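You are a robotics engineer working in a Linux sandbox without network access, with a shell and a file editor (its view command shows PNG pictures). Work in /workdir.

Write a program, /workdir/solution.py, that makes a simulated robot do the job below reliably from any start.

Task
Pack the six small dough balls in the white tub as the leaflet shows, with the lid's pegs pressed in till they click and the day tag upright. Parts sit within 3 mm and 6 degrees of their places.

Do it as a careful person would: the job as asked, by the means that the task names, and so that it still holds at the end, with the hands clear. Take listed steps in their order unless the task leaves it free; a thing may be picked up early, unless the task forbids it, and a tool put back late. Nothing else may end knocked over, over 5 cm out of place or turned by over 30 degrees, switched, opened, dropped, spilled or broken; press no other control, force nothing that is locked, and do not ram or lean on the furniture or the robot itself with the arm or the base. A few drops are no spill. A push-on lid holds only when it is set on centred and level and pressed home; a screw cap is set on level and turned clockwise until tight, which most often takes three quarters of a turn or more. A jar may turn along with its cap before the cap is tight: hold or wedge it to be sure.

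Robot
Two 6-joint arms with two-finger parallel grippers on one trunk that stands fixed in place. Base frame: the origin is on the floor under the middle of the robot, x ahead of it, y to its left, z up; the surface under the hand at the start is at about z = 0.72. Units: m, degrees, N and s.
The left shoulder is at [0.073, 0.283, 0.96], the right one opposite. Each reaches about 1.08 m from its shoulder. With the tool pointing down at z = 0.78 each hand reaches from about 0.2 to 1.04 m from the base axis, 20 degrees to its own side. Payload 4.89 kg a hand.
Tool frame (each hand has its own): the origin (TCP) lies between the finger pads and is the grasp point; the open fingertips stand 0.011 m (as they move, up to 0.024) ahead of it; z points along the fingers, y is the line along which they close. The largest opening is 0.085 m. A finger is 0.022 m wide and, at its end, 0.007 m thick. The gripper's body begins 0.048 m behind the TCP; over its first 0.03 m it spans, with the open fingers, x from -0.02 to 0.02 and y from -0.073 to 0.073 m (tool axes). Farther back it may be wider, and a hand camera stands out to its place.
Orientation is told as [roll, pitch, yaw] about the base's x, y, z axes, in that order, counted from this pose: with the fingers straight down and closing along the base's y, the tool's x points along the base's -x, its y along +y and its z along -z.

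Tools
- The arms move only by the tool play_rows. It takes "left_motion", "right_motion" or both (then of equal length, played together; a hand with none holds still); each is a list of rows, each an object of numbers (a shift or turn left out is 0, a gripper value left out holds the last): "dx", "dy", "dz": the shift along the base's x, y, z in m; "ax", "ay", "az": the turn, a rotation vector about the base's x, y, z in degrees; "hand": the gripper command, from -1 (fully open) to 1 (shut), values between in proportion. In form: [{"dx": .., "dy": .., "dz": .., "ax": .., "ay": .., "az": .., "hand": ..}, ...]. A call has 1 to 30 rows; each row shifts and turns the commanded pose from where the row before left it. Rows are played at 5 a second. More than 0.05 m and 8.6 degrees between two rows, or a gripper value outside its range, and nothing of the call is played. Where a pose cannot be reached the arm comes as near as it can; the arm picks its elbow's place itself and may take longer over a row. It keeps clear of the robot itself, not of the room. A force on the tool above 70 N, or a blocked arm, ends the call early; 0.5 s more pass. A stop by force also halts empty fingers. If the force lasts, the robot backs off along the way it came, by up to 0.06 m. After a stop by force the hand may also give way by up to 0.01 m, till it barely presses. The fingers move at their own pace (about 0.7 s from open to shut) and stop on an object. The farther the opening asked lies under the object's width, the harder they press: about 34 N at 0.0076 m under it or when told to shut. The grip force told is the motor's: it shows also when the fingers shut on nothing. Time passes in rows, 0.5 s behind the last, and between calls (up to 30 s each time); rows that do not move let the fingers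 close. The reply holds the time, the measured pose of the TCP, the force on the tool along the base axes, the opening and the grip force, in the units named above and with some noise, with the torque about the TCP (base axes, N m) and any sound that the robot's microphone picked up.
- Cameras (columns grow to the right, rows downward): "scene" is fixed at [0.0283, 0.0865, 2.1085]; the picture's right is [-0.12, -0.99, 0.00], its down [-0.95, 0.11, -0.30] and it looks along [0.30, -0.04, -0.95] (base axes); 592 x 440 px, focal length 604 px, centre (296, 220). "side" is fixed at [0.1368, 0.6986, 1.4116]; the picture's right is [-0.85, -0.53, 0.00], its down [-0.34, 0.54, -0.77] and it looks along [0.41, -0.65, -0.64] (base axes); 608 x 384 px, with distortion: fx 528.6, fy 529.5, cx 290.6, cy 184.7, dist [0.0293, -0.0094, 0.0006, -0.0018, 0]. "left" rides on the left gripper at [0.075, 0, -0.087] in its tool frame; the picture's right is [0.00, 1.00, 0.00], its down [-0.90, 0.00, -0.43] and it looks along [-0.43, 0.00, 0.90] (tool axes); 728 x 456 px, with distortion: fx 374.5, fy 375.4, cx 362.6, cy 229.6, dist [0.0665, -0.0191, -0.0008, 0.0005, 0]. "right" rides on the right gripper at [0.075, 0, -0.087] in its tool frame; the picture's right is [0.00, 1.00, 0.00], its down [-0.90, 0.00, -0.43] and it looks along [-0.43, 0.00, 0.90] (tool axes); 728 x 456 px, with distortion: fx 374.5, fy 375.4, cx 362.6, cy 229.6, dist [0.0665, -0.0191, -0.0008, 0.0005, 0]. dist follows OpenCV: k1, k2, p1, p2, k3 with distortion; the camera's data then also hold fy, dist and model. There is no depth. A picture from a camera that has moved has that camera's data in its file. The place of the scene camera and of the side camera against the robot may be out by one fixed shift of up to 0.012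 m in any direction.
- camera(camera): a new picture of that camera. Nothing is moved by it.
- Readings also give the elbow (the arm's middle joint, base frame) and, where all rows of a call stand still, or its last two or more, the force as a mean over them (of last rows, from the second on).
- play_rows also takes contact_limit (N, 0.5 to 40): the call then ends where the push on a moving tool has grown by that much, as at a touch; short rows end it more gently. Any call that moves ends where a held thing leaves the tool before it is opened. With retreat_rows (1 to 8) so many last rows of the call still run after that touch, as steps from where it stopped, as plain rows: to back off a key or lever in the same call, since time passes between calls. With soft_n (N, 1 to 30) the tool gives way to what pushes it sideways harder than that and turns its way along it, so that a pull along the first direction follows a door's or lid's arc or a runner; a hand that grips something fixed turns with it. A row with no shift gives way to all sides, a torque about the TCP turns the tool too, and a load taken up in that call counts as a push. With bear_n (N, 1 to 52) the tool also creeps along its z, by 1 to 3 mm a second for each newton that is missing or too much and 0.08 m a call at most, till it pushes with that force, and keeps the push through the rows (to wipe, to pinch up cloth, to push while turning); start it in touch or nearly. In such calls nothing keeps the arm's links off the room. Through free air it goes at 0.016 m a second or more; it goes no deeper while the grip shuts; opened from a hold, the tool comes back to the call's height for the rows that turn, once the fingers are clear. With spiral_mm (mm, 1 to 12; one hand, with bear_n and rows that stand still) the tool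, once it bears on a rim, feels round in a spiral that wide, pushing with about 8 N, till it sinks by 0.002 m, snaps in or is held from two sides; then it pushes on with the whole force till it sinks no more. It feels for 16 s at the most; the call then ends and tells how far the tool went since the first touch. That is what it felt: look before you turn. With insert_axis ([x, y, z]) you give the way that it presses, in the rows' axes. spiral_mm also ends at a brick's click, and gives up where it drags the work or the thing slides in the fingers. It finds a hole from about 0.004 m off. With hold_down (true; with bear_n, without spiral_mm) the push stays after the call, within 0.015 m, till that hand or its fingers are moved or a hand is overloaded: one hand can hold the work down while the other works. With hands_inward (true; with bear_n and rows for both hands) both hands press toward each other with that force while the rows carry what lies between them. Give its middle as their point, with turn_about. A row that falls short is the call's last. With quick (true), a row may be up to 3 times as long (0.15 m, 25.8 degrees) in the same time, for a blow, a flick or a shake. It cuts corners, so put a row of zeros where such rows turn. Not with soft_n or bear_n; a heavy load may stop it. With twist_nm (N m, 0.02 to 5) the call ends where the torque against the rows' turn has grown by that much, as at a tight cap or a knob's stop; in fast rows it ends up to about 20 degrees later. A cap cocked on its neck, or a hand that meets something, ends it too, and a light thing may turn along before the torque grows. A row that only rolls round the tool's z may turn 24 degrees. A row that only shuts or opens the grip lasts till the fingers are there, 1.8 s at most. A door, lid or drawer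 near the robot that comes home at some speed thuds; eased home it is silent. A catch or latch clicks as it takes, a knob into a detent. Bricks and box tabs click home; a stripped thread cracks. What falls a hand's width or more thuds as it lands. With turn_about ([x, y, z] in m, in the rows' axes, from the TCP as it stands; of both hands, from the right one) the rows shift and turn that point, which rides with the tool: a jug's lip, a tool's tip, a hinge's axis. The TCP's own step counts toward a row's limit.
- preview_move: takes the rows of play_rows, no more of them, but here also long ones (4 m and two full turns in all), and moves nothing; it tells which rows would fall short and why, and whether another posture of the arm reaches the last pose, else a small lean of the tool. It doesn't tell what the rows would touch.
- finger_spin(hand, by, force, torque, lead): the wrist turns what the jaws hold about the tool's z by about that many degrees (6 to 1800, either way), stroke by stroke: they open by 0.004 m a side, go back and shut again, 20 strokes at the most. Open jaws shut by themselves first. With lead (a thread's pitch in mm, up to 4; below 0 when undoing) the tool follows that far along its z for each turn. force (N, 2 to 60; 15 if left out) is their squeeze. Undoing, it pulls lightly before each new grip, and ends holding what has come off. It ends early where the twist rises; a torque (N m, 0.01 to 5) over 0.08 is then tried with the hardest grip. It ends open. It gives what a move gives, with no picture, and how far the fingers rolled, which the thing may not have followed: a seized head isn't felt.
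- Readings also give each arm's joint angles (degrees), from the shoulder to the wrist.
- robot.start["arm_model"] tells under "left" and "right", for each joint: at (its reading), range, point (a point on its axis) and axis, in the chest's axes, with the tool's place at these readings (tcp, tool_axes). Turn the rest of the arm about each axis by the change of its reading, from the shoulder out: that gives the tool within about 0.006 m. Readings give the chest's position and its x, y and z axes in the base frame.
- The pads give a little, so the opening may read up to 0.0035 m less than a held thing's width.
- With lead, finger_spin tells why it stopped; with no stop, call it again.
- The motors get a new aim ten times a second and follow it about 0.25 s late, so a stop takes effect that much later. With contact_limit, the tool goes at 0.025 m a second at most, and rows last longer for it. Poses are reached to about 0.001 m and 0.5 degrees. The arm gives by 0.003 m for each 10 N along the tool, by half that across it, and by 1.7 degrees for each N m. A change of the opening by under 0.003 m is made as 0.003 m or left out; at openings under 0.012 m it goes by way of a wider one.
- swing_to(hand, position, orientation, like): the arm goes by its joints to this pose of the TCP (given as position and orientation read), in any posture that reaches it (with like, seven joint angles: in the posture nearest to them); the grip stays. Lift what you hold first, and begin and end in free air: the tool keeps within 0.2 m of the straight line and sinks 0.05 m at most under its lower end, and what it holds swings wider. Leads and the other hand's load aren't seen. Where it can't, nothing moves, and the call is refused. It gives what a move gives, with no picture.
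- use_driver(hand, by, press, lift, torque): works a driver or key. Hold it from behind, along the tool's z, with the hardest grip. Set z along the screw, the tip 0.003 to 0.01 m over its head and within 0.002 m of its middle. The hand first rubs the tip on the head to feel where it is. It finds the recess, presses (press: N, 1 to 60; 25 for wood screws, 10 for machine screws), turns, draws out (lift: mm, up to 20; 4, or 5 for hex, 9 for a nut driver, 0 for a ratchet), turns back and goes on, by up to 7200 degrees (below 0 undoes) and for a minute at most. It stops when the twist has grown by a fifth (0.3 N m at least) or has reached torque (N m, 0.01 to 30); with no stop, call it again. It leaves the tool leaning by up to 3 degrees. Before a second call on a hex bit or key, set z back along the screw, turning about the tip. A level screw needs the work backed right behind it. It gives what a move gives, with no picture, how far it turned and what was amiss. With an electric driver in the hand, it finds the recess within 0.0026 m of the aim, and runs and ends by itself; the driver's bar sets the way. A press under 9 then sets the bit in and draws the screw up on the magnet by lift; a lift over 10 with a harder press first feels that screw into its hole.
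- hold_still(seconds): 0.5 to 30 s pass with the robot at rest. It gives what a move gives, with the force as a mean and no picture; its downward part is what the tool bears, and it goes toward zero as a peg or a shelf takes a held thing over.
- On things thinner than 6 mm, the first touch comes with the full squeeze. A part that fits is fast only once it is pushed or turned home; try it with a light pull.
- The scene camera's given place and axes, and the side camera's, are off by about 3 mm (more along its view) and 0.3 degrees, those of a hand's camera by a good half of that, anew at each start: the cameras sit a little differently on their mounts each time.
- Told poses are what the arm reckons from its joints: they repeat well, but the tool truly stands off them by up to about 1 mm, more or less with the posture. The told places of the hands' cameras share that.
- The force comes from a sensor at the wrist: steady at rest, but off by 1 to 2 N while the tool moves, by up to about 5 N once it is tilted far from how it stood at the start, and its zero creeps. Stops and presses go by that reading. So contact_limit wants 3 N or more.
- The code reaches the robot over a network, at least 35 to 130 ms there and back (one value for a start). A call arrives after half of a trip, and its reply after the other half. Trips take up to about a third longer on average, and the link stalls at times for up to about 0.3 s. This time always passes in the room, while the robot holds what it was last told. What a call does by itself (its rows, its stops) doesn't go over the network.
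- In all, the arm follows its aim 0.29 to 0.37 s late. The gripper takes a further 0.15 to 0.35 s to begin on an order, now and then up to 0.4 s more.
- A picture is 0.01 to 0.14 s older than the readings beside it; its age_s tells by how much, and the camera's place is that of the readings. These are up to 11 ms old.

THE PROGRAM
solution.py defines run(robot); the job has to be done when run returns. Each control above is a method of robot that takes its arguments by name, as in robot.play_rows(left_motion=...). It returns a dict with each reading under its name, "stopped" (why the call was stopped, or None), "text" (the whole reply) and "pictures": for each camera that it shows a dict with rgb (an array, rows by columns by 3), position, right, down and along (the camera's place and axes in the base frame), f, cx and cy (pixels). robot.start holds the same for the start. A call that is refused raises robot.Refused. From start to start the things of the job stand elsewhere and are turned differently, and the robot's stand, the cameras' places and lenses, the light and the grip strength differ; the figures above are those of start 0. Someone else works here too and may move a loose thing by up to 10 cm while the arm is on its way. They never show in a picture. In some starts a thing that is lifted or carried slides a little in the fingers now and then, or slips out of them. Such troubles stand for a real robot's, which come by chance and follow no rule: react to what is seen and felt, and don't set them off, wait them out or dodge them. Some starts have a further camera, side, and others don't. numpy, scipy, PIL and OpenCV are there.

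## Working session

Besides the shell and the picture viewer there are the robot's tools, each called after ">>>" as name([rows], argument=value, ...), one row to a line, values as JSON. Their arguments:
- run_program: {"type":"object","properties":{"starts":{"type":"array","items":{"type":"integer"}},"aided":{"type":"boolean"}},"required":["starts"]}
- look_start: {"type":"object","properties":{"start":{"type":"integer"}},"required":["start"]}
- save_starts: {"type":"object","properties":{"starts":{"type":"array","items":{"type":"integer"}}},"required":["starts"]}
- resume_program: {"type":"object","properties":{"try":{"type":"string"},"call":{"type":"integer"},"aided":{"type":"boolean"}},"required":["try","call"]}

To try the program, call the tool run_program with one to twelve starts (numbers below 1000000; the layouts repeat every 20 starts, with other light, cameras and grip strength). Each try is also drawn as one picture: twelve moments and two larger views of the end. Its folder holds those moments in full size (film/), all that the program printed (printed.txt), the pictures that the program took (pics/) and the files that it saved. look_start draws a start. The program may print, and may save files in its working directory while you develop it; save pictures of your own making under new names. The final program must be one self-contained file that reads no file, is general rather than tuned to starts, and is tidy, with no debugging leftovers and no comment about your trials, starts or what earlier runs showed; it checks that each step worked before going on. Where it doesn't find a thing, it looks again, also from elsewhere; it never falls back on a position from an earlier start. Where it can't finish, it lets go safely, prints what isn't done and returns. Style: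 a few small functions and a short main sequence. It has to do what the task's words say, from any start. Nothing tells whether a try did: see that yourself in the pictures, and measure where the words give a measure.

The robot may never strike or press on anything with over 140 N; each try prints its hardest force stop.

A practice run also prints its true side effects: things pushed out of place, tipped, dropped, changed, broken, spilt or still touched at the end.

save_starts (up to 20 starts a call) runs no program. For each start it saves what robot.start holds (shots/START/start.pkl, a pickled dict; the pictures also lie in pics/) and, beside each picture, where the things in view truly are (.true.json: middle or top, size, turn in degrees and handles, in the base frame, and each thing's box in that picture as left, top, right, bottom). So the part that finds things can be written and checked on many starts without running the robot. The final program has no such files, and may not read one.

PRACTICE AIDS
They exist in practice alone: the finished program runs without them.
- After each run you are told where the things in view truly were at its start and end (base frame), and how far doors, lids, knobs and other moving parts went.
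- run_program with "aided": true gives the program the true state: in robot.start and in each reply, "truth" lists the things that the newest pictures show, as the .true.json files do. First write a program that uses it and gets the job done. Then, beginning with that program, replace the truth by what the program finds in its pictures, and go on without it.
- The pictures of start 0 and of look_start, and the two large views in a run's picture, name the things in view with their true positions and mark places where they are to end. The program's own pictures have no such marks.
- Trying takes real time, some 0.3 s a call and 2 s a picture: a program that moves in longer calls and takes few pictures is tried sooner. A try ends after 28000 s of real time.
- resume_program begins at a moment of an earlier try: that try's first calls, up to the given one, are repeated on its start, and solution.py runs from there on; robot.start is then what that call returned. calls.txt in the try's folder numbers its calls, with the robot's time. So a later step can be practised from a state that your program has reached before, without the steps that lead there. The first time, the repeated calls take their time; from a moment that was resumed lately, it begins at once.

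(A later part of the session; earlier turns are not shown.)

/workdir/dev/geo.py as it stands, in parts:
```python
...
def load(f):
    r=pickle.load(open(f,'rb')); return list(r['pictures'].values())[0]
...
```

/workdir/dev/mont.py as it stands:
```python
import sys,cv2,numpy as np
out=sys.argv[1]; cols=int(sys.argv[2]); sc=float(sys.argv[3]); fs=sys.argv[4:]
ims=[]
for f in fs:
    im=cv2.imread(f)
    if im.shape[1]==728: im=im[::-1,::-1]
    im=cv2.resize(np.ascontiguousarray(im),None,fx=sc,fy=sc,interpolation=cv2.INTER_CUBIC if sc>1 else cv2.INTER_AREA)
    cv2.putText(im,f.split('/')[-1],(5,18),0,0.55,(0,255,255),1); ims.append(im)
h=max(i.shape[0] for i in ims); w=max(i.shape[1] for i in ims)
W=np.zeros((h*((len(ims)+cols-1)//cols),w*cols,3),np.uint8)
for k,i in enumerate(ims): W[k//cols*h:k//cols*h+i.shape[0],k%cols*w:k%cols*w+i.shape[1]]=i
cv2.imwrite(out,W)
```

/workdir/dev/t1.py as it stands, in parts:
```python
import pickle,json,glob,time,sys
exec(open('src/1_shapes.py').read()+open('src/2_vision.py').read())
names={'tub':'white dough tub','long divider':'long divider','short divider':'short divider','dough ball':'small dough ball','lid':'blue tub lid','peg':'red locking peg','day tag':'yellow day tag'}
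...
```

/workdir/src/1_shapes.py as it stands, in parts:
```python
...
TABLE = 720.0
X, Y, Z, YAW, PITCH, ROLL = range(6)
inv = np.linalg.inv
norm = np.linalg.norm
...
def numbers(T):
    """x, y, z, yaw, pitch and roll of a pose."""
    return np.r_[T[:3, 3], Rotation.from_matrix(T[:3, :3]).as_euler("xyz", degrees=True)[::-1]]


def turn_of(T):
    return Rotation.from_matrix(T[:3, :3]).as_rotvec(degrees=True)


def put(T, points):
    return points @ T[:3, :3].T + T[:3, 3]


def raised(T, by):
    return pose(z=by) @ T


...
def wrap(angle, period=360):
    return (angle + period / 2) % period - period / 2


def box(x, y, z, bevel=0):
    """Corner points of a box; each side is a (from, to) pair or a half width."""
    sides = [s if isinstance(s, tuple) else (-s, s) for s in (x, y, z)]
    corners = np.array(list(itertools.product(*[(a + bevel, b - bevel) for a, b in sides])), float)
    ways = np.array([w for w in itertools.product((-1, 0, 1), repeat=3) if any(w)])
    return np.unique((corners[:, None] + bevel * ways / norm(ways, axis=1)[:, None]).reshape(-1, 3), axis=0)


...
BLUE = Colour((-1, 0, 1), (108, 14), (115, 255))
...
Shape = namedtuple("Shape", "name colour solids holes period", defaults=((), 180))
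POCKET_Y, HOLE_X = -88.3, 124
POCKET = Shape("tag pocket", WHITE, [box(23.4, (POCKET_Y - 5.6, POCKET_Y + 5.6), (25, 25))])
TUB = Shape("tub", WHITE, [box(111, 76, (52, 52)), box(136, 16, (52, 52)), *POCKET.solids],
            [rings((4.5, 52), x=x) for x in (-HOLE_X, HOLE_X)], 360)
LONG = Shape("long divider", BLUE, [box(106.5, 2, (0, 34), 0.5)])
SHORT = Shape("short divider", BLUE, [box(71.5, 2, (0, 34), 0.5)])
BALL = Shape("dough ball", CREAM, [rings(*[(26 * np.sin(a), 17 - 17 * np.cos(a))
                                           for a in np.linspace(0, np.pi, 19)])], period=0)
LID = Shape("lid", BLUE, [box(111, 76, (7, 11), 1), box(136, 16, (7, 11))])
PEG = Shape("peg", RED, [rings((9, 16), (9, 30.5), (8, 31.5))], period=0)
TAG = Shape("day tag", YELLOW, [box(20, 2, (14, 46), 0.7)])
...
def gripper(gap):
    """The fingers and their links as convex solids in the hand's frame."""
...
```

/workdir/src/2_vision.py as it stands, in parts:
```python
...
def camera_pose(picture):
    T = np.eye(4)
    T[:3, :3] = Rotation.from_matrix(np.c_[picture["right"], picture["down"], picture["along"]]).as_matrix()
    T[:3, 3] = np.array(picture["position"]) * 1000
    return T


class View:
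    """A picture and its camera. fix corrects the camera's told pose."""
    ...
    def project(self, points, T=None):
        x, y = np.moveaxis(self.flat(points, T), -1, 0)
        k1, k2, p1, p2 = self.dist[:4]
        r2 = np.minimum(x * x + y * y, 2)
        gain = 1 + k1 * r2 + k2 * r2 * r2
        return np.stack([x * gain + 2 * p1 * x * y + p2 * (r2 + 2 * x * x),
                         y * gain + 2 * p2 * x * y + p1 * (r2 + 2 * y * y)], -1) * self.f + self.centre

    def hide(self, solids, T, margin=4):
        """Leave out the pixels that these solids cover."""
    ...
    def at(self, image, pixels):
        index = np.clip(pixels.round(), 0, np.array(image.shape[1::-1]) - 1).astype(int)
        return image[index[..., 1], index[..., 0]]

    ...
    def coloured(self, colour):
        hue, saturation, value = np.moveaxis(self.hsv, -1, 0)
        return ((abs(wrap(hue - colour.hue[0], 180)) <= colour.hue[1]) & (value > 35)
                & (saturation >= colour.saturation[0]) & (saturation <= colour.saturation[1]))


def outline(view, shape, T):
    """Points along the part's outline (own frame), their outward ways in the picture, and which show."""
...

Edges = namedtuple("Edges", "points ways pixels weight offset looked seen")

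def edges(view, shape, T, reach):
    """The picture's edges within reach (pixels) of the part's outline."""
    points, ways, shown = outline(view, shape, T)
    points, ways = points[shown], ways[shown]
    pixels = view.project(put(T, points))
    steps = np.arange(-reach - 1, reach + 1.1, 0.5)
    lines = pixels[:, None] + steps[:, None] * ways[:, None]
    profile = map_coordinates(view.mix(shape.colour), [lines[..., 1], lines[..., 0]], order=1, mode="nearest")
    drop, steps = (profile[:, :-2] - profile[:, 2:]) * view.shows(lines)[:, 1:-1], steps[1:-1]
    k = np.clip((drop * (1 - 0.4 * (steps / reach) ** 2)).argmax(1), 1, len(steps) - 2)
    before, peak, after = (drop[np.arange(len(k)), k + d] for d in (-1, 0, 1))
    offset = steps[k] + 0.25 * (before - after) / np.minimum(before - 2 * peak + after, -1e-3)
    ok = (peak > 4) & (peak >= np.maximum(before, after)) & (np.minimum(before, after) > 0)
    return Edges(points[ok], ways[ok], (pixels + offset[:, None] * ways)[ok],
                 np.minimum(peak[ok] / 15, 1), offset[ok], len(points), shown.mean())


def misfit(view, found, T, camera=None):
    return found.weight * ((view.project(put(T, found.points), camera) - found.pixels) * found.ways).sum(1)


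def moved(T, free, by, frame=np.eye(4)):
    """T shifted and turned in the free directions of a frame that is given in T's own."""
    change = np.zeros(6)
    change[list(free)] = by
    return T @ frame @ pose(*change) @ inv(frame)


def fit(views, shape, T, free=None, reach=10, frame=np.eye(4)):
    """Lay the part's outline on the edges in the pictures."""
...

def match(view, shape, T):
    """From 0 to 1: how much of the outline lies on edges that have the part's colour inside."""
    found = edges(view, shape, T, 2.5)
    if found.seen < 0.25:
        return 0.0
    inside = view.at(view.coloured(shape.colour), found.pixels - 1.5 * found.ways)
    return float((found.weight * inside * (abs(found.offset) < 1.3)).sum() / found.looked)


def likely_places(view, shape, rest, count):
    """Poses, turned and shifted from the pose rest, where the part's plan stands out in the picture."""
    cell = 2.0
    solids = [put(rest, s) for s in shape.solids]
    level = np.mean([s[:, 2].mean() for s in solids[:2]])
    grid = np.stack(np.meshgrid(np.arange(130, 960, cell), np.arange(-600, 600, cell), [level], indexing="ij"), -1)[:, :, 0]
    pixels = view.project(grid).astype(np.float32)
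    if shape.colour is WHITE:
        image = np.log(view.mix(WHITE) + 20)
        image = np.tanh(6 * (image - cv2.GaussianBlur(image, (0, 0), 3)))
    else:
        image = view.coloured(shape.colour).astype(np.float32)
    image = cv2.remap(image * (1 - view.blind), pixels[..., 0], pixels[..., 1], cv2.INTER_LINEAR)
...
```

```bash
cd /workdir; python - <<'E'
s=open('src/1_shapes.py').read()
s=s.replace('''LONG = Shape("long divider", BLUE, [box(106.5, 2, (0, 34), 0.5)])
''','''LONG = Shape("long divider", BLUE, [*(box(x, 2, (0, 34), 0.5) for x in (33.2, (38.8, 106.5), (-106.5, -38.8))),
                                    box(106.5, 2, (0, 17), 0.5)])
''')
open('src/1_shapes.py','w').write(s)
s=open('src/2_vision.py').read()
s=s.replace("level = np.mean([s[:, 2].mean() for s in solids[:2]])","level = solids[0][:, 2].mean()")
a=s.index('def match('); b=s.index('def likely_places')
s=s[:a]+'''def match(view, shape, T):
    """From 0 to 1: how well the outline lies on edges with the part's colour inside, on its worst side."""
    points, ways, shown = outline(view, shape, T)
    found = edges(view, shape, T, 2.5)
    inside = view.at(view.coloured(shape.colour), found.pixels - 1.5 * found.ways)
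    good = found.weight * inside * (abs(found.offset) < 1.5)
    middle, sides = put(T, shape.solids[0].mean(0)), []
    for axis in np.delete(T[:3, :3].T, abs(T[2, :3]).argmax(), 0):
        way = view.project(middle + axis) - view.project(middle)
        way /= norm(way)
        ends = [(np.maximum(found.ways @ w, 0) ** 4 @ good, (np.maximum(ways[shown] @ w, 0) ** 4).sum())
                for w in (way, -way)]
        sides += [hit / total for hit, total in ends if total > 1.5] or [0]
    return float(min(sides) + np.mean(sides)) / 2 if shown.mean() > 0.25 else 0.0


'''+s[b:]
s=s.replace('offset looked seen")','offset")').replace("offset[ok], len(points), shown.mean())","offset[ok])")
s+='''def calibrate(views, shape, T):
    """The hand camera's true seat (as a fix) and the part's pose, from views from several sides."""
    fix = np.eye(4)
    poses = [fit([view], shape, T, reach=16) for view in views]
    for _ in range(2):
        found = [edges(view, shape, P, 2.5) for view, P in zip(views, poses)]

        def residuals(by):
            fix, P = pose(*by[:6]), moved(T, (X, Y, YAW), by[6:])
            return np.concatenate([misfit(v, f, P, v.told @ fix) for v, f in zip(views, found)]
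                                  + [by[:6] * (0.05, 0.05, 0.05, 0.5, 0.5, 0.5)] * 20)

        best = least_squares(residuals, np.zeros(9), loss="soft_l1", f_scale=0.4).x
        fix, T = pose(*best[:6]), moved(T, (X, Y, YAW), best[6:])
        for view in views:
            view.T = view.told @ fix
        poses = [T] * len(views)
    return fix, T


'''
open('src/2_vision.py','w').write(s)
E
cat > src/3_arm.py <<'E'
# ---------------------------------------------------------------- moving

class Arm:
    """One arm, its gripper and its camera."""

    def __init__(self, robot, side):
        self.robot, self.side = robot, side
        self.reply = robot.start
        self.aim = self.pose
        self.mount = inv(self.pose) @ camera_pose(robot.start["pictures"][side])
        self.fix = np.eye(4)
        self.opening = 85

    def reading(self, name):
        return np.array(self.reply[f"{self.side}_{name}"])

    @property
    def pose(self):
        return pose(*self.reading("position") * 1000, *self.reading("orientation")[::-1])

    @property
    def gap(self):
        return float(self.reading("finger_gap")) * 1000

    def play(self, rows, **options):
        self.reply = self.robot.play_rows(**{f"{self.side}_motion": rows}, **options)
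        return self.reply["stopped"]

    def move(self, goal, opening=None, step=35, touch=None):
        """Go straight to a pose. Returns why it stopped short, if it did."""
        a, b = numbers(self.aim), numbers(goal)
        count = int(max(norm(b[:3] - a[:3]) / step, abs(b[3:] - a[3:]).sum() / 8)) + 1
        path = [pose(*p) for p in np.linspace(a, b, count + 1)]
        rows = [dict(zip(("dx", "dy", "dz", "ax", "ay", "az"),
                         np.r_[(Q - P)[:3, 3] / 1000, turn_of(Q @ inv(P))].tolist()))
                for P, Q in zip(path, path[1:])] + [{}]
        if opening is not None and opening != self.opening:
            self.opening = opening
            rows[0]["hand"] = float(np.clip(1 - opening / 42.65, -1, 1))
        options = {"contact_limit": touch} if touch else {}
        for first in range(0, len(rows), 30):
            if self.play(rows[first:first + 30], **options):
                self.aim = self.pose
                return self.reply["stopped"]
        self.aim = goal
        return None

    def grip(self, opening):
        self.opening = opening
        if self.play([{"hand": float(np.clip(1 - opening / 42.65, -1, 1))}, {}]):
            self.aim = self.pose

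    def travel(self, goal, opening=None, clear=130):
        """Go to a pose over a way that keeps the TCP at least clear above the table."""
        level = max(TABLE + clear, min(self.aim[2, 3], goal[2, 3]))
        for T in (self.aim, goal):
            if T[2, 3] < level - 1:
                self.move(raised(T, level - T[2, 3]), opening if T is goal else None)
        return self.move(goal, opening)

    def look(self):
        view = View(self.robot.camera(camera=self.side)["pictures"][self.side], self.fix)
        view.hand = view.told @ inv(self.mount)
        view.hide(gripper(self.gap), view.hand, margin=7)
        return view


E
cat > src/4_job.py <<'E'
def truth(arm, name):
    return [(t['centre'],t['yaw'],t['tilt']) for t in arm.reply.get('truth',[]) if name in t['name']]
def st(arm,t=''):
    r=arm.reply
    print(' ',t,r['clock'],numbers(arm.pose).round(1).tolist(),'F',arm.reading('force'),'M',arm.reading('moment'),'gap',round(arm.gap,1),arm.reading('grip_force'),r['stopped'],[l for l in r['text'].split('\n') if 'sound' in l or 'click' in l])
def over(T,h,yaw=0,dx=0,dy=0): return pose(T[0,3],T[1,3],TABLE+h,yaw)@pose(dx,dy)
def near_yaw(T,want,period=180): return want+wrap(numbers(T)[YAW]-want,period)
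def facing(T,want): return pose(*T[:3,3],near_yaw(T,want))
def search(view,shape,z,n=6):
    out=[]
    for T in likely_places(view,shape,pose(z=TABLE+z),n):
        T=fit([view],shape,T,reach=10 if view.blind.any() else 4); out.append((match(view,shape,T),T))
    out.sort(key=lambda c:-c[0]); print(shape.name,[(round(m,2),numbers(T)[[0,1,3]].round(1).tolist()) for m,T in out])
    return out
def refit(arm,shape,T,reach=6,free=None):
    v=arm.look(); P=fit([v],shape,T,free,reach=reach); print('  refit',shape.name,numbers(inv(T)@P).round(2).tolist(),round(match(v,shape,P),2)); return P
def calib(arm,tub):
    views=[]
    for h,yaw,dx,dy in [(190,0,0,0),(150,-90,0,0),(130,0,20,50),(130,0,20,-50),(150,90,0,0)]:
        arm.travel(over(tub,h,yaw,dx,dy)); views.append(arm.look())
    arm.fix,tub=calibrate(views,TUB,tub); print('fix',numbers(arm.fix).round(2),numbers(tub).round(2),[round(match(v,TUB,tub),2) for v in views]); return tub
def take(arm,T,grip,opening,close=0):
    G=T@grip
    arm.travel(raised(G,45),opening); arm.move(G,touch=6); st(arm,'down'); arm.grip(close); st(arm,'shut')
    held=inv(arm.pose)@T; print('  held',numbers(held).round(2))
    arm.move(raised(G,30),step=8); st(arm,'up'); return held
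def square(held):
    n=numbers(held); return pose(n[0],0,n[2],round(n[3]/90)*90)
def insert(arm,G,depth,touch=10,extra=1.5):
    arm.move(raised(G,depth)); st(arm,'over'); print('  err',numbers(inv(raised(G,depth))@arm.pose).round(2))
    arm.move(raised(G,-extra),step=5,touch=touch); st(arm,'in'); print('  err',numbers(inv(G)@arm.pose).round(2))
def run(robot):
    R,L=Arm(robot,'right'),Arm(robot,'left')
    for a,s in((R,-1),(L,1)):
        a.move(raised(a.aim,max(0,1030-a.aim[2,3]))); a.move(pose(480,s*520,1030))
    scene=View(robot.camera(camera='scene')['pictures']['scene'])
    tub=search(scene,TUB,0,3)[0][1]
    tub=calib(R,tub)
    for shape,want,place,grip in [(LONG,90,pose(z=4),pose(z=38.3)),(SHORT,0,pose(36,0,4,90),pose(-20,0,38.3)),(SHORT,0,pose(-36,0,4,90),pose(-20,0,38.3))]:
        R.travel(tub@pose(0,-150,200,90),85); T=search(R.look(),shape,6)[0][1]
        R.travel(over(T,130,near_yaw(T,90)-90,30)); T=facing(refit(R,shape,T),90)
        held=square(take(R,T,grip,16))
        G=facing(tub@place,want)@inv(held)
        R.travel(raised(G,110)); tub=refit(R,TUB,tub)
        G=facing(tub@place,want)@inv(held)
        insert(R,G,52); R.grip(12); R.move(raised(R.aim,80)); st(R,'out')
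    R.travel(over(tub,160),85); tub=refit(R,TUB,tub)
    R.travel(pose(480,-520,950))
    tubL=calib(L,tub)
    L.travel(tub@pose(-280,-50,260,90)); balls=[T for m,T in search(L.look(),BALL,4,8)[:6]]
    yaw0=near_yaw(tub,0,90)
    for T,(u,v) in zip(balls,itertools.product((72,0,-72),(37,-37))):
        L.travel(over(T,120,yaw0+45),66); T=refit(L,BALL,T)
        T=pose(*T[:3,3],yaw0+45)
        held=take(L,T,pose(z=33.5),66,45)
        G=pose(*put(tubL,np.array([u,v,4])),yaw0+45)@pose(z=33.5)
        L.travel(raised(G,90)); v_=L.look(); B=fit([v_],BALL,v_.hand@held,(X,Y,Z)); print('  inhand',numbers(inv(v_.hand)@B).round(1),match(v_,BALL,B))
        insert(L,G,50,5,0); L.grip(54); st(L,'open'); L.move(raised(L.aim,50),step=8)
    L.travel(over(tub,160),85); v=L.look()
    for u,w in itertools.product((72,0,-72),(37,-37)): print(numbers(inv(tubL)@fit([v],BALL,tubL@pose(u,w,4)))[:3].round(1))
    L.travel(pose(480,520,950))
    R.travel(tub@pose(250,0,260,90)); T=facing(search(R.look(),LID,0,2)[0][1],0)
    R.travel(over(T,190,90)); T=refit(R,LID,T)
    R.travel(over(tub,160)); tub=refit(R,TUB,tub)
    held=square(take(R,T,pose(z=38.3),30))
    G=facing(tub@pose(z=45),90)@inv(held)
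    R.travel(raised(G,50)); R.look()
    insert(R,G,12); R.grip(28); R.move(raised(R.aim,80))
    R.travel(over(tub,200),85); lid=refit(R,LID,tub@pose(z=45),free=range(6)); refit(R,POCKET,tub,free=(X,Y))
    for u in (-124,124):
        R.travel(tub@pose(230,-220,200,90),85); T=search(R.look(),PEG,5,3)[0][1]
        R.travel(over(T,90,90),32); T=refit(R,PEG,T); T=pose(*T[:3,3],90)
        held=square(take(R,T,pose(z=43),32))
        G=pose(*put(tub,np.array([u,0,40])),90)@inv(held)
        R.travel(raised(G,40)); v_=R.look(); B=fit([v_],PEG,v_.hand@held,(X,Y,Z)); print('  inhand',numbers(inv(v_.hand)@B).round(1),match(v_,PEG,B))
        insert(R,G,20,8); R.look(); R.move(raised(G,-12),step=2,touch=40); st(R,'press'); print(R.reply['text'][-400:]); R.look()
        R.move(R.pose); R.grip(28); R.move(raised(R.aim,50)); R.look(); print(truth(R,'peg'),truth(R,'tub'))
    R.travel(tub@pose(230,-220,200,90),85); T=search(R.look(),TAG,5,3)[0][1]
    R.travel(over(T,100,0,-20)); T=facing(refit(R,TAG,T),-90)
    held=take(R,T,pose(0,-4,50,90),54)
    G=tub@pose(0,POCKET_Y,9)@inv(held)
    R.travel(raised(G,50)); v_=R.look(); B=fit([v_],TAG,v_.hand@held,range(6)); print('  inhand',numbers(inv(v_.hand)@B).round(1),match(v_,TAG,B))
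    insert(R,G,20,8); R.grip(50); R.move(raised(R.aim,80)); R.travel(over(tub,200),85); R.look()
E
cat src/[1-4]*.py > solution.py
```

```text
(no output)
```

>>> run_program(starts=[0], aided=true)

```text
start 0: the program ran to its end; ended at 427 s after 281 calls; force stops 0; side effects: none; picture: runs/005_start0/film.png
truly, at the start (base frame, m): white dough tub middle [0.534, -0.037, 0.746], turned -93.0 degrees; long divider middle [0.393, -0.035, 0.743], turned -91.0 degrees; short divider middle [0.357, -0.034, 0.743], turned -91.0 degrees; short divider middle [0.321, -0.034, 0.743], turned -91.0 degrees; small dough ball middle [0.374, 0.264, 0.741], turned 86.0 degrees; small dough ball middle [0.369, 0.184, 0.741], turned 136.0 degrees; small dough ball middle [0.454, 0.258, 0.741], turned -174.0 degrees; small dough ball middle [0.449, 0.178, 0.741], turned -124.0 degrees; small dough ball middle [0.534, 0.253, 0.741], turned -74.0 degrees; small dough ball middle [0.528, 0.173, 0.741], turned -24.0 degrees; blue tub lid middle [0.48, -0.286, 0.736], turned -2.0 degrees; yellow day tag middle [0.286, -0.299, 0.748], turned -86.0 degrees; red locking peg middle [0.279, -0.202, 0.741], turned 94.0 degrees; red locking peg middle [0.282, -0.245, 0.741], turned 94.0 degrees; leaflet middle [0.783, -0.092, 0.841], turned -87.0 degrees; brown takeaway box lid flap middle [0.54, -0.437, 0.721], turned to 0.0 degrees (shut 90.0, open 0.0)
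truly, at the end (base frame, m): white dough tub middle [0.534, -0.036, 0.746], turned -93.0 degrees; long divider middle [0.543, -0.036, 0.741], turned -93.0 degrees; short divider middle [0.354, -0.019, 0.74], turned -118.0 degrees; short divider middle [0.541, -0.073, 0.741], turned 177.0 degrees; small dough ball middle [0.374, 0.264, 0.741], turned 86.0 degrees; small dough ball middle [0.369, 0.184, 0.741], turned 136.0 degrees; small dough ball middle [0.506, -0.033, 0.741], turned -174.0 degrees; small dough ball middle [0.576, -0.11, 0.741], turned -124.0 degrees; small dough ball middle [0.58, -0.038, 0.741], turned -74.0 degrees; small dough ball middle [0.502, -0.106, 0.741], turned -24.0 degrees; blue tub lid middle [0.542, -0.036, 0.781], turned 87.0 degrees; yellow day tag middle [0.286, -0.299, 0.748], turned -86.0 degrees; red locking peg middle [0.55, 0.087, 0.775], turned 95.0 degrees; red locking peg middle [0.536, -0.16, 0.775], turned 94.0 degrees; rice dough plug middle [0.625, 0.595, 0.737], turned 90.0 degrees; leaflet middle [0.783, -0.092, 0.841], turned -87.0 degrees
truly, parts that move: brown takeaway box lid flap turns from 90 (shut) to 0 (open) degrees: 0 at the start, 0 to 0 on the way, 0 at the end; brown takeaway box left lid wing turns from 90 (shut) to 0 (open) degrees: 0 at the start, 0 to 0 on the way, 0 at the end; brown takeaway box lid turns from 90 (shut) to 0 (open) degrees: 0 at the start, 0 to 0 on the way, 0 at the end
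9.6, 90.0, -0.3, 0.0] F [-0.3  0.2  1. ] M [-0.03 -0.03  0.02] gap 31.5 0.0 None []
  shut 385.1 [281.4, -244.5, 769.8, 90.0, -0.3, 0.0] F [-0.3  0.   1.2] M [-0.01 -0.03  0.02] gap 18.0 33.8 None []
  held [-1.50e-01  1.00e-02 -4.48e+01 -0.00e+00  3.00e-01 -0.00e+00]
  up 386.8 [281.1, -244.5, 800.1, 90.0, -0.3, 0.0] F [-0.3  0.1 -0.3] M [-0.01 -0.04 -0.01] gap 18.0 33.7 None []
  inhand [  1.4  -0.1 -47.7   0.    0.    0. ] 0.06877447326180404
  over 392.7 [534.8, -160.9, 826.8, 90.0, -0.3, 0.0] F [-0.5  0.   0.5] M [ 0.01 -0.06  0.03] gap 18.0 33.5 None []
  err [-0.44  0.54  2.    0.   -0.3   0.  ]
  in 394.6 [535.8, -160.0, 809.7, 90.0, -0.3, 0.0] F [0.2 0.3 0.9] M [ 0.   -0.06  0.02] gap 18.0 34.5 stopped in row 6 (right hand): the force on the tool changed by as much as was asked; the commanded pose now lies on the row's line, as far along as the tool got []
  err [ 0.46 -0.46  4.9   0.   -0.3   0.  ]
  press 397.3 [535.9, -160.1, 803.6, 90.0, -0.4, -0.3] F [-3.1  0.8 26.5] M [-0.04  0.05  0.01] gap 18.0 33.5 None []
t_force: [-3.1, 0.8, 26.5]
right_moment: [-0.04, 0.05, 0.01]
right_finger_gap: 0.018
right_grip_force: 33.5
right_joint angles: [14.2, 24.3, 0.0, 116.2, 140.8, 89.7, -75.8]
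right_elbow: [0.228, -0.37, 1.3469]
right joints allow a turn about the tool's z of: [250.0, -100.0]
chest position: [-0.0004, 0.0, 0.96]
chest axes: [[1.0, 0.0, 0.0005], [0.0, 1.0, -0.0002], [-0.0005, 0.0002, 1.0]]
heard: snap
[([0.55, 0.087, 0.775], 95.0, 1), ([0.536, -0.16, 0.775], 94.0, 0)] [([0.534, -0.036, 0.746], -93.0, 0), ([0.542, -0.036, 0.781], 87.0, 0)]
day tag [(0.38, [285.3, -298.2, -85.7]), (0.04, [288.4, -311.2, -70.5]), (0.03, [275.7, -274.8, -33.0])]
  refit day tag [0.07, 0.06, 0.0, -0.05, 0.0, 0.0] 0.39
  down 411.7 [281.5, -300.1, 821.7, 4.0, 0.0, -0.2] F [-0.4  0.2  0.8] M [-0.03 -0.05  0.04] gap 54.5 0.1 None []
  shut 413.4 [281.5, -300.1, 821.8, 4.0, 0.0, -0.2] F [-0.3 -0.2  0.7] M [ 0.03 -0.04  0.03] gap 0.0 26.9 None []
  held [  3.97   1.93 -96.79 -89.72   0.2    0.  ]
  up 415.0 [280.9, -300.0, 851.9, 4.0, 0.0, -0.2] F [-0.5  0.1  0.2] M [-0.02 -0.08  0.01] gap 0.0 27.2 None []
  inhand [  4.    1.9 -96.8 -89.7   0.2   0. ] 0.0
  over 420.3 [449.2, -34.5, 893.1, -3.5, -0.2, -0.3] F [-0.6  0.1  0.5] M [-0.01 -0.07  0.03] gap 0.0 27.6 None []
  err [-0.57 -1.35 47.3  -0.11 -0.2  -0.1 ]
  in 422.1 [449.1, -34.5, 871.5, -3.5, -0.1, -0.3] F [-0.5  0.3  0.7] M [-0.04 -0.05  0.02] gap 0.0 27.4 None []
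  err [-0.67 -1.35 45.7  -0.11 -0.1  -0.1 ]
```

```bash
cd /workdir; cat runs/005_start0/printed.txt | cut -c1-260 | head -150
```

```text
tub [(0.88, [544.0, -35.0, -93.0]), (0.24, [545.2, -9.9, -93.2]), (0.17, [443.7, -443.8, 0.2])]
fix [ 0.13  1.56  0.29 -0.23  0.12 -0.12] [542.14 -37.1  720.   -93.11   0.     0.  ] [0.94, 0.69, 0.83, 0.85, 0.81]
long divider [(0.39, [392.5, -34.2, -90.6]), (0.16, [392.7, -12.4, -90.6]), (0.12, [392.0, -79.1, -90.5]), (0.11, [392.2, -57.3, -90.6]), (0.09, [392.9, 8.8, -90.6]), (0.08, [361.0, -66.8, -90.6])]
  refit long divider [0.2, -0.03, 0.0, -0.04, 0.0, 0.0] 0.28
  down 37.4 [393.0, -34.1, 764.8, 89.5, -0.1, 0.1] F [ 0.  -0.1  0.7] M [0.03 0.   0.02] gap 15.5 0.0 None []
  shut 39.0 [393.0, -34.1, 764.8, 89.5, -0.2, 0.1] F [-0.1 -0.1  0.7] M [ 0.02 -0.01  0.01] gap 4.0 29.5 None []
  held [ -0.44   0.5  -38.8   -0.12   0.2   -0.1 ]
  up 40.7 [392.7, -34.3, 795.1, 89.5, -0.1, 0.1] F [-0.5  0.3 -0.7] M [-0.04 -0.07 -0.01] gap 4.0 30.3 None []
  refit tub [-0.61, -0.09, 0.0, 0.03, 0.0, 0.0] 0.85
  over 45.2 [542.1, -36.2, 815.8, 87.0, 0.0, -0.1] F [-0.4  0.2 -0.1] M [-0.02 -0.05  0.  ] gap 4.0 29.8 None []
  err [-0.15  0.    1.    0.08  0.   -0.1 ]
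  in 48.2 [542.2, -35.9, 763.0, 87.0, -0.1, -0.1] F [-0.1  0.7  2. ] M [-0.02 -0.1   0.07] gap 4.0 29.8 None []
  err [ 0.15 -0.08  0.2   0.08 -0.1  -0.1 ]
  out 51.1 [542.4, -35.7, 842.2, 87.0, -0.1, -0.1] F [-0.5  0.4 -0.1] M [-0.06 -0.08  0.  ] gap 12.0 0.1 None []
short divider [(0.73, [320.8, -33.5, -90.5]), (0.31, [356.8, -33.7, -90.6]), (0.2, [321.0, -14.0, -90.5]), (0.19, [320.6, -53.0, -90.6]), (0.09, [356.5, -59.6, -90.5]), (0.04, [359.5, -9.5, -93.2])]
  refit short divider [0.29, -0.37, 0.0, -0.06, 0.0, 0.0] 0.28
  down 65.0 [320.8, -54.8, 764.4, 89.3, -0.1, -0.1] F [-0.5  0.1  0.9] M [ 0.   -0.08  0.02] gap 16.0 0.0 None []
  shut 66.4 [320.8, -54.7, 764.4, 89.3, -0.1, -0.1] F [-0.4  0.   0.6] M [ 0.01 -0.06  0.02] gap 4.0 30.5 None []
  held [ 20.88   0.71 -38.44   0.1    0.1    0.1 ]
  up 68.1 [320.8, -54.8, 794.2, 89.3, -0.1, -0.1] F [-0.4  0.1 -0.9] M [ 0.   -0.06  0.  ] gap 4.0 30.4 None []
  refit tub [0.25, 0.15, 0.0, -0.02, 0.0, 0.0] 0.91
  over 74.0 [520.2, -72.5, 815.1, -3.2, -0.1, -0.2] F [-0.5 -0.1  0.3] M [ 0.02 -0.08  0.01] gap 4.0 30.4 None []
  err [ 0.83 -0.89  0.66 -0.1  -0.1  -0.2 ]
  in 77.1 [520.1, -72.5, 762.3, -3.2, -0.1, -0.1] F [-2.6 -0.9  6.3] M [0.01 0.06 0.03] gap 4.0 30.7 None []
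  err [ 0.73 -0.9  -0.14 -0.1  -0.1  -0.1 ]
  out 80.2 [520.2, -72.7, 841.2, -3.2, -0.1, -0.2] F [-0.7 -0.1 -0.4] M [ 0.01 -0.1   0.  ] gap 12.0 0.1 None []
short divider [(0.35, [356.7, -33.9, -90.6]), (0.13, [537.4, -73.1, -3.2]), (0.12, [356.9, -12.4, -90.7]), (0.1, [567.4, -74.7, -3.2]), (0.09, [356.2, -78.8, -90.5]), (0.09, [356.4, -61.0, -90.5])]
  refit short divider [0.12, -0.22, 0.0, -0.01, 0.0, 0.0] 0.28
  down 92.7 [357.7, -55.9, 764.3, 89.7, 0.2, 0.1] F [-0.5 -0.1  0.6] M [ 0.02 -0.08  0.02] gap 16.0 0.1 None []
  shut 94.2 [357.7, -55.9, 764.4, 89.7, 0.1, 0.1] F [-0.5  0.1  0.6] M [ 0.   -0.07  0.02] gap 4.0 30.0 None []
  held [ 21.92   1.29 -38.36  -0.31  -0.1   -0.1 ]
  up 95.8 [358.0, -55.7, 794.7, 89.7, 0.2, 0.1] F [-0.8  0.1 -0.7] M [-0.02 -0.11 -0.01] gap 4.0 30.4 None []
  refit tub [0.15, 0.09, 0.0, -0.07, 0.0, 0.0] 0.85
  over 101.1 [522.2, 0.8, 813.9, -3.3, 0.2, 0.0] F [-1.   0.1  0.3] M [-0.03 -0.14  0.02] gap 0.0 27.5 None []
  err [-0.25  0.53 -0.46 -0.13  0.2  -0.  ]
  in 104.2 [522.2, 0.8, 760.7, -3.2, 0.1, -0.0] F [-0.8 -0.2  0.4] M [ 0.03 -0.12  0.03] gap 0.0 26.9 None []
  err [-0.25  0.53 -1.66 -0.03  0.1   0.  ]
  out 107.3 [522.2, 0.5, 840.4, -3.2, 0.1, -0.0] F [-0.7 -0.1 -0.3] M [ 0.01 -0.1   0.  ] gap 12.0 0.1 None []
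  refit tub [-0.05, 0.02, 0.0, 0.05, 0.0, 0.0] 0.91
fix [ 2.28 -0.57  0.14 -0.15 -0.19 -0.1 ] [542.71 -36.44 720.   -93.12   0.     0.  ] [0.89, 0.68, 0.86, 0.89, 0.76]
dough ball [(0.81, [448.4, 179.8, 0.0]), (0.79, [527.9, 174.4, 0.0]), (0.74, [533.3, 253.9, 0.0]), (0.42, [453.8, 259.3, 0.0]), (0.09, [383.3, 8.9, 0.0]), (0.08, [384.0, 39.1, 0.0]), (0.0, [420.2, 12.6, 0.0])]
  refit dough ball [-0.05, -1.01, 0.0, 0.0, 0.0, 0.0] 0.57
  down 143.1 [447.9, 178.3, 756.6, 42.0, -0.3, -0.0] F [0.4 0.9 0.4] M [-0.12  0.05  0.03] gap 66.5 0.0 None []
  shut 145.2 [447.9, 178.2, 757.1, 42.0, -0.3, -0.0] F [0.2 0.7 0.5] M [-0.1   0.05  0.03] gap 46.0 1.6 None []
  held [  0.53   0.14 -33.1   -0.13   0.3   -0.  ]
  up 146.9 [448.7, 178.3, 786.7, 42.0, -0.3, -0.0] F [ 0.6  0.2 -1. ] M [-0.03  0.08 -0.01] gap 46.0 1.5 None []
  inhand [ -0.7  -0.4 -32.5  -0.1   0.3  -0. ] 0.10608944291176563
  over 153.4 [575.2, -110.8, 806.3, 42.0, -0.1, -0.0] F [ 0.   0.1 -0.4] M [-0.01  0.    0.03] gap 46.0 1.8 None []
  err [-0.7   0.02 -1.2   0.13 -0.1   0.  ]
  in 156.5 [575.5, -110.9, 757.5, 42.0, -0.1, -0.0] F [ 0.3 -0.1  0.5] M [-0.01  0.06  0.02] gap 46.0 2.0 None []
  err [-0.54 -0.25  0.    0.13 -0.1   0.  ]
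  open 157.9 [575.5, -110.9, 757.6, 42.0, -0.1, -0.0] F [0.4 0.  0.8] M [-0.01  0.06  0.02] gap 53.5 0.1 None []
  refit dough ball [0.35, -0.84, 0.0, 0.0, 0.0, 0.0] 0.39
  down 171.3 [528.4, 173.2, 757.1, 42.0, -0.1, -0.0] F [0.6 0.1 0.6] M [-0.02  0.09  0.01] gap 65.5 0.0 None []
  shut 172.9 [528.4, 173.1, 758.3, 42.0, -0.1, -0.0] F [0.6 0.1 2.9] M [-0.03  0.08  0.01] gap 46.0 3.9 None []
  held [  0.13   0.5  -34.3   -0.13   0.1   -0.  ]
  up 174.6 [528.1, 173.1, 786.6, 42.0, -0.1, -0.0] F [ 1.   0.6 -0.6] M [-0.08  0.13 -0.02] gap 46.0 3.2 None []
  inhand [  1.4  -0.  -36.2  -0.1   0.1  -0. ] 0.06524530947939645
  over 180.9 [502.2, -106.9, 807.0, 42.0, -0.1, -0.0] F [0.5 0.1 0. ] M [-0.02  0.07  0.02] gap 46.0 2.8 None []
  err [-0.12 -0.67 -0.5   0.13 -0.1   0.  ]
  in 184.0 [502.4, -107.1, 757.9, 42.0, -0.1, 0.1] F [-0.4  0.   0.9] M [-0.02  0.01  0.03] gap 46.0 3.0 None []
  err [-0.11 -0.95  0.4   0.13 -0.1   0.1 ]
  open 185.4 [502.6, -107.1, 756.8, 42.0, -0.1, 0.1] F [ 0.3  0.2 -0.2] M [-0.03  0.06  0.04] gap 53.5 0.1 None []
  refit dough ball [0.18, -0.72, 0.0, 0.0, 0.0, 0.0] 0.37
  down 199.2 [533.6, 253.3, 756.9, 42.0, -0.1, 0.1] F [0.  0.2 0.3] M [-0.02  0.    0.02] gap 65.5 0.2 None []
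  shut 200.6 [533.8, 253.2, 758.0, 42.0, -0.1, -0.0] F [0.  0.8 2.7] M [-0.08  0.05  0.02] gap 46.0 3.6 None []
  held [ -0.28   0.23 -34.    -0.13   0.1   -0.  ]
  up 202.3 [533.6, 253.3, 786.8, 42.0, -0.1, 0.1] F [ 0.4  0.3 -0.7] M [-0.03  0.06  0.  ] gap 46.0 3.2 None []
  inhand [ -1.5  -0.8 -32.5  -0.1   0.1  -0. ] 0.0889476875806333
  over 208.6 [579.9, -38.5, 806.3, 42.0, -0.1, 0.1] F [0.4 0.2 0.1] M [-0.01  0.06  0.02] gap 46.0 2.9 None []
  err [ 0.16 -0.2  -1.2   0.13 -0.1   0.1 ]
  in 211.7 [580.1, -38.7, 757.9, 42.0, -0.1, 0.1] F [0.4 0.3 1.9] M [-0.02  0.11  0.  ] gap 46.0 3.1 None []
  err [ 0.17 -0.48  0.4   0.13 -0.1   0.1 ]
  open 213.5 [580.0, -38.6, 756.9, 42.0, -0.1, 0.1] F [ 0.6 -0.3  0. ] M [0.05 0.09 0.01] gap 53.5 0.1 None []
  refit dough ball [-0.21, -0.83, 0.0, 0.0, 0.0, 0.0] 0.39
  down 227.1 [453.2, 258.5, 756.7, 42.0, -0.1, 0.1] F [ 0.4 -0.5  0.7] M [0.08 0.07 0.01] gap 65.5 0.0 None []
  shut 228.7 [453.3, 258.5, 757.7, 42.0, -0.1, -0.0] F [-0.3 -0.4  3.3] M [0.07 0.04 0.  ] gap 46.0 3.7 None []
  held [  0.15  -0.2  -33.7   -0.13   0.1   -0.  ]
  up 230.4 [454.2, 258.4, 786.7, 42.0, -0.1, 0.1] F [ 0.3 -0.2 -0.9] M [0.02 0.05 0.  ] gap 46.0 2.2 None []
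  inhand [  0.5  -0.  -34.2  -0.1   0.1  -0. ] 0.08039461348260495
  over 236.7 [505.9, -33.8, 806.2, 42.0, -0.1, 0.1] F [ 0.2  0.1 -0.2] M [-0.02  0.03  0.01] gap 46.0 2.5 None []
  err [ 0.52  0.38 -1.3   0.13 -0.1   0.1 ]
  in 239.8 [505.9, -33.7, 757.6, 42.0, -0.1, 0.1] F [0.2 0.3 2. ] M [0.02 0.1  0.02] gap 46.0 3.2 None []
  err [ 0.59  0.45  0.1   0.13 -0.1   0.1 ]
  open 241.2 [505.7, -33.6, 756.6, 42.0, -0.1, 0.1] F [0.6 0.2 0.2] M [-0.03  0.09  0.02] gap 53.5 0.1 None []
  refit dough ball [-1.34, -0.14, 0.0, 0.0, 0.0, 0.0] 0.01
  down 253.6 [382.3, 9.6, 756.5, 42.0, -0.1, 0.1] F [0.3 0.6 1.1] M [-0.02  0.06  0.03] gap 65.5 0.4 None []
  shut 255.0 [382.1, 9.7, 759.0, 42.0, 0.0, 0.5] F [-1.2  1.7  7.4] M [ 0.04  0.18 -0.01] gap 45.2 2.1 None []
  held [ -0.73  -0.91 -34.99  -0.13  -0.    -0.5 ]
  up 256.7 [382.9, 10.0, 786.6, 42.0, -0.1, 0.1] F [ 0.9  0.3 -0.6] M [-0.05  0.14  0.01] gap 44.7 0.0 None []
  inhand [ -0.7  -0.9 -35.   -0.1  -0.   -0.5] 0.0
  over 262.4 [583.8, 34.0, 806.4, 42.0, -0.1, 0.1] F [0.8 0.  0.7] M [0.01 0.13 0.02] gap 44.7 0.0 None []
  err [ 0.54  0.27 -1.1   0.13 -0.1   0.1 ]
  in 265.5 [584.3, 33.9, 756.7, 42.0, -0.1, 0.1] F [0.3 0.2 1. ] M [-0.04  0.06  0.02] gap 44.7 0.1 None []
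  err [ 0.85 -0.14 -0.8   0.13 -0.1   0.1 ]
  open 266.9 [584.3, 33.8, 756.7, 42.0, -0.1, 0.2] F [ 0.3 -0.4  1. ] M [-0.02  0.04  0.02] gap 53.5 0.2 None []
  refit dough ball [-3.2, -9.23, 0.0, 0.0, 0.0, 0.0] 0.01
  down 279.7 [380.9, 30.2, 756.2, 42.0, -0.1, 0.1] F [0.4 0.5 0.5] M [-0.08  0.06  0.04] gap 65.5 0.0 None []
  shut 281.1 [381.5, 29.5, 759.4, 42.0, -0.2, -0.4] F [ 0.6 -1.   6.1] M [-0.17 -0.07  0.02] gap 45.2 1.2 None []
  held [ -0.43   1.   -35.39  -0.13   0.2    0.4 ]
  up 282.8 [381.3, 30.6, 786.2, 42.0, -0.1, 0.1] F [0.7 0.5 0.1] M [-0.08  0.12 -0.01] gap 44.7 0.1 None []
  inhand [ -0.4   1.  -35.4  -0.1   0.2   0.4] 0.0
  over 288.1 [509.7, 38.0, 805.9, 42.0, -0.1, 0.2] F [ 0.6  0.3 -0.2] M [-0.05  0.09  0.03] gap 44.7 0.0 None []
  err [ 0.37  0.39 -1.6   0.13 -0.1   0.2 ]
  in 291.2 [510.2, 37.4, 756.9, 42.0, -0.1, 0.1] F [0.3 0.5 0.4] M [-0.08  0.04  0.01] gap 44.7 0.1 None []
  err [ 0.34 -0.39 -0.6   0.13 -0.1   0.1 ]
  open 292.6 [510.2, 37.4, 757.0, 42.0, -0.1, 0.1] F [0.3 0.5 0.4] M [-0.07  0.05  0.02] gap 53.5 0.1 None []
[67.9 35.   4. ]
[ 71.9 -37.1   4. ]
[-0.4 36.7  4. ]
[ -1.7 -37.4   4. ]
[-76.3  34.2   4. ]
[-68.5 -33.4   4. ]
lid [(0.86, [479.9, -284.8, -2.3]), (0.14, [540.1, -287.2, -2.2])]
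  refit lid [-0.24, 0.08, 0.0, 0.02, 0.0, 0.0] 0.86
  refit tub [-0.04, -0.27, 0.0, 0.02, 0.0, 0.0] 0.93
  down 318.8 [478.9, -284.3, 758.8, -2.4, 0.1, -0.1] F [-0.3 -0.2  0.6] M [ 0.04 -0.04  0.03] gap 30.5 0.0 None []
  shut 320.4 [478.8, -284.3, 758.8, -2.4, 0.1, -0.1] F [ 0.1 -0.2  0.3] M [0.02 0.01 0.02] gap 16.0 33.9 None []
  held [  0.93  -0.3  -38.8    0.13  -0.1    0.1 ]
  up 322.1 [478.8, -284.3, 788.5, -2.4, 0.1, -0.1] F [-0.3 -0.1 -1.7] M [ 0.02 -0.05  0.  ] gap 16.0 34.1 None []
  over 327.9 [541.4, -37.3, 815.8, 86.8, 0.1, -0.2] F [-0.2 -0.3 -0.8] M [ 0.05 -0.03  0.03] gap 16.0 34.4 None []
  err [ 0.39  0.64  0.   -0.09  0.1  -0.2 ]
  in 329.4 [541.7, -37.8, 803.8, 86.9, 0.1, -0.1] F [ 0.5 -1.8  2.1] M [ 0.13 -0.18  0.12] gap 16.0 33.5 None []
  err [-0.09  0.31  0.    0.01  0.1  -0.1 ]
  refit lid [-0.82, -0.55, -0.26, -0.0, 0.1, -0.02] 0.83
  refit tag pocket [-0.66, -0.09, 0.0, 0.0, 0.0, 0.0] 0.88
peg [(0.48, [278.2, -201.6, 0.0]), (0.39, [281.3, -244.5, 0.0])]
  refit peg [-0.04, 0.01, 0.0, 0.0, 0.0, 0.0] 0.55
  down 349.9 [278.0, -201.2, 768.5, 90.0, 0.0, 0.1] F [-0.3  0.   0.7] M [ 0.   -0.04  0.02] gap 31.5 0.2 None []
  shut 351.6 [278.0, -201.2, 768.6, 90.0, 0.0, 0.1] F [-0.3 -0.2  1.1] M [ 0.03 -0.05  0.02] gap 18.0 33.7 None []
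  held [ -0.42  -0.2  -43.6   -0.     0.    -0.1 ]
  up 353.3 [277.9, -201.2, 798.2, 90.0, 0.0, 0.1] F [-0.7 -0.1 -0.3] M [ 0.01 -0.1   0.  ] gap 18.0 33.8 None []
  inhand [  0.9  -0.2 -46.2   0.    0.    0. ] 0.22022135114563912
  over 360.0 [549.2, 88.1, 823.7, 90.0, 0.0, 0.1] F [-0.7  0.1  0.8] M [-0.01 -0.09  0.01] gap 18.0 33.9 None []
  err [ 0.65 -0.4   0.1   0.    0.    0.1 ]
  in 361.6 [549.7, 87.8, 812.4, 90.0, 0.3, 0.1] F [-0.8 -2.7 -3.5] M [-0.08 -0.07  0.01] gap 18.0 33.3 stopped in row 5 (right hand): the force on the tool changed by as much as was asked; the commanded pose now lies on the row's line, as far along as the tool
  err [ 0.35 -0.9   8.8  -0.    0.3   0.1 ]
  press 364.7 [549.7, 88.2, 802.3, 90.0, -0.6, -0.5] F [-2.  -2.7 19. ] M [-0.04  0.02  0.02] gap 18.0 33.7 None []
ce: [-2.0, -2.7, 19.0]
right_moment: [-0.04, 0.02, 0.02]
right_finger_gap: 0.018
right_grip_force: 33.7
right_joint angles: [35.1, 40.9, 0.0, 86.5, 128.1, 89.8, -54.9]
right_elbow: [0.2841, -0.254, 1.281]
right joints allow a turn about the tool's z of: [230.0, -120.0]
chest position: [-0.0003, -0.0002, 0.96]
chest axes: [[1.0, 0.0, 0.0004], [0.0, 1.0, 0.0001], [-0.0004, -0.0001, 1.0]]
heard: snap
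[([0.55, 0.087, 0.775], 95.0, 1), ([0.282, -0.245, 0.741], 94.0, 0)] [([0.534, -0.036, 0.746], -93.0, 0), ([0.542, -0.036, 0.781], 87.0, 0)]
peg [(0.39, [281.3, -244.5, 0.0])]
```

```bash
cd /workdir; d=runs/005_start0; grep -n "" $d/calls.txt | sed -n '58,70p;255,272p' | cut -c1-330; ls $d/pics/*right.png | tr '\n' ' ' | sed 's/runs.005_start0.pics.//g'
```

```text
58:58 95.8 s play_rows
59:59 97.1 s play_rows
60:60 98.6 s play_rows
61:61 98.6 s camera
62:62 101.1 s play_rows
63:63 104.2 s play_rows
64:64 105.8 s play_rows
65:65 107.3 s play_rows
66:66 108.4 s play_rows
67:67 110.2 s play_rows
68:68 110.3 s camera
69:69 114.2 s play_rows
70:70 118.4 s play_rows
255:255 394.6 s camera
256:256 397.3 s play_rows
257:257 397.4 s camera
258:258 398.4 s play_rows
259:259 399.9 s play_rows
260:260 401.1 s play_rows
261:261 401.2 s camera
262:262 404.5 s play_rows
263:263 404.6 s camera
264:264 406.2 s play_rows
265:265 407.2 s play_rows
266:266 407.2 s camera
267:267 408.3 s play_rows
268:268 409.4 s play_rows
269:269 410.4 s play_rows
270:270 411.7 s play_rows
271:271 413.4 s play_rows
272:272 415.0 s play_rows
000_right.png 008_right.png 011_right.png 013_right.png 015_right.png 018_right.png 020_right.png 023_right.png 033_right.png 042_right.png 044_right.png 055_right.png 063_right.png 066_right.png 076_right.png 085_right.png 228_right.png 231_right.png 233_right.png 242_right.png 248_right.png 249_right.png 251_right.png 254_right.png 265_right.png 268_right.png 271_right.png 275_right.png 277_right.png 280_right.png 291_right.png 294_right.png 296_right.png 300_right.png 302_right.png 306_right.png 315_right.png 321_right.png 
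```

View /workdir/runs/005_start0/film.png

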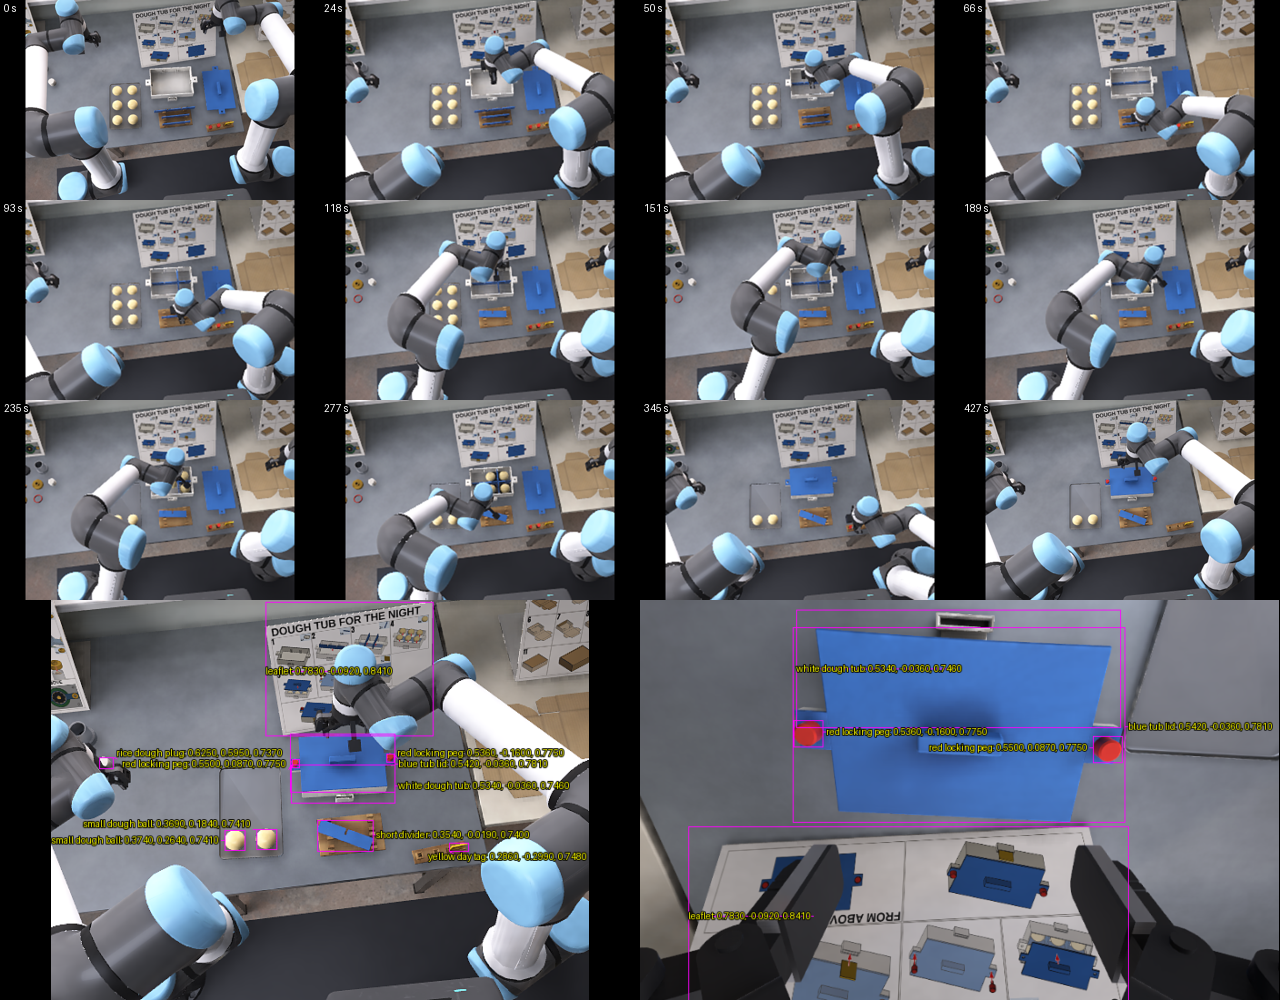

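```bash
cd /workdir; d=runs/005_start0; for n in 277 280 291 294 296 300 302 306 315 321; do python -c "import json;print($n,json.load(open('$d/pics/${n}_right.json'))['position'])"; done; python dev/mont.py pics/a.png 3 0.85 $d/pics/{020,023,033,055,076,156,242,265,306}_*t.png 2>&1 | tail -1; ls $d/pics/*left.png | tr '\n' ' ' | sed 's/runs.005_start0.pics.//g'
```

```text
277 [0.2346, -0.25, 1.0089]
280 [0.2809, -0.3202, 0.8996]
291 [0.535, -0.2367, 0.9342]
294 [0.5359, -0.2358, 0.8969]
296 [0.5355, -0.236, 0.8907]
300 [0.535, -0.237, 0.9408]
302 [0.2348, -0.2515, 1.007]
306 [0.1905, -0.2997, 0.9252]
315 [0.3741, -0.0295, 1.0099]
321 [0.4662, -0.0383, 1.0542]
AttributeError: 'NoneType' object has no attribute 'shape'
000_left.png 089_left.png 091_left.png 094_left.png 096_left.png 098_left.png 101_left.png 104_left.png 116_left.png 125_left.png 137_left.png 146_left.png 157_left.png 166_left.png 178_left.png 186_left.png 197_left.png 206_left.png 217_left.png 225_left.png 
```

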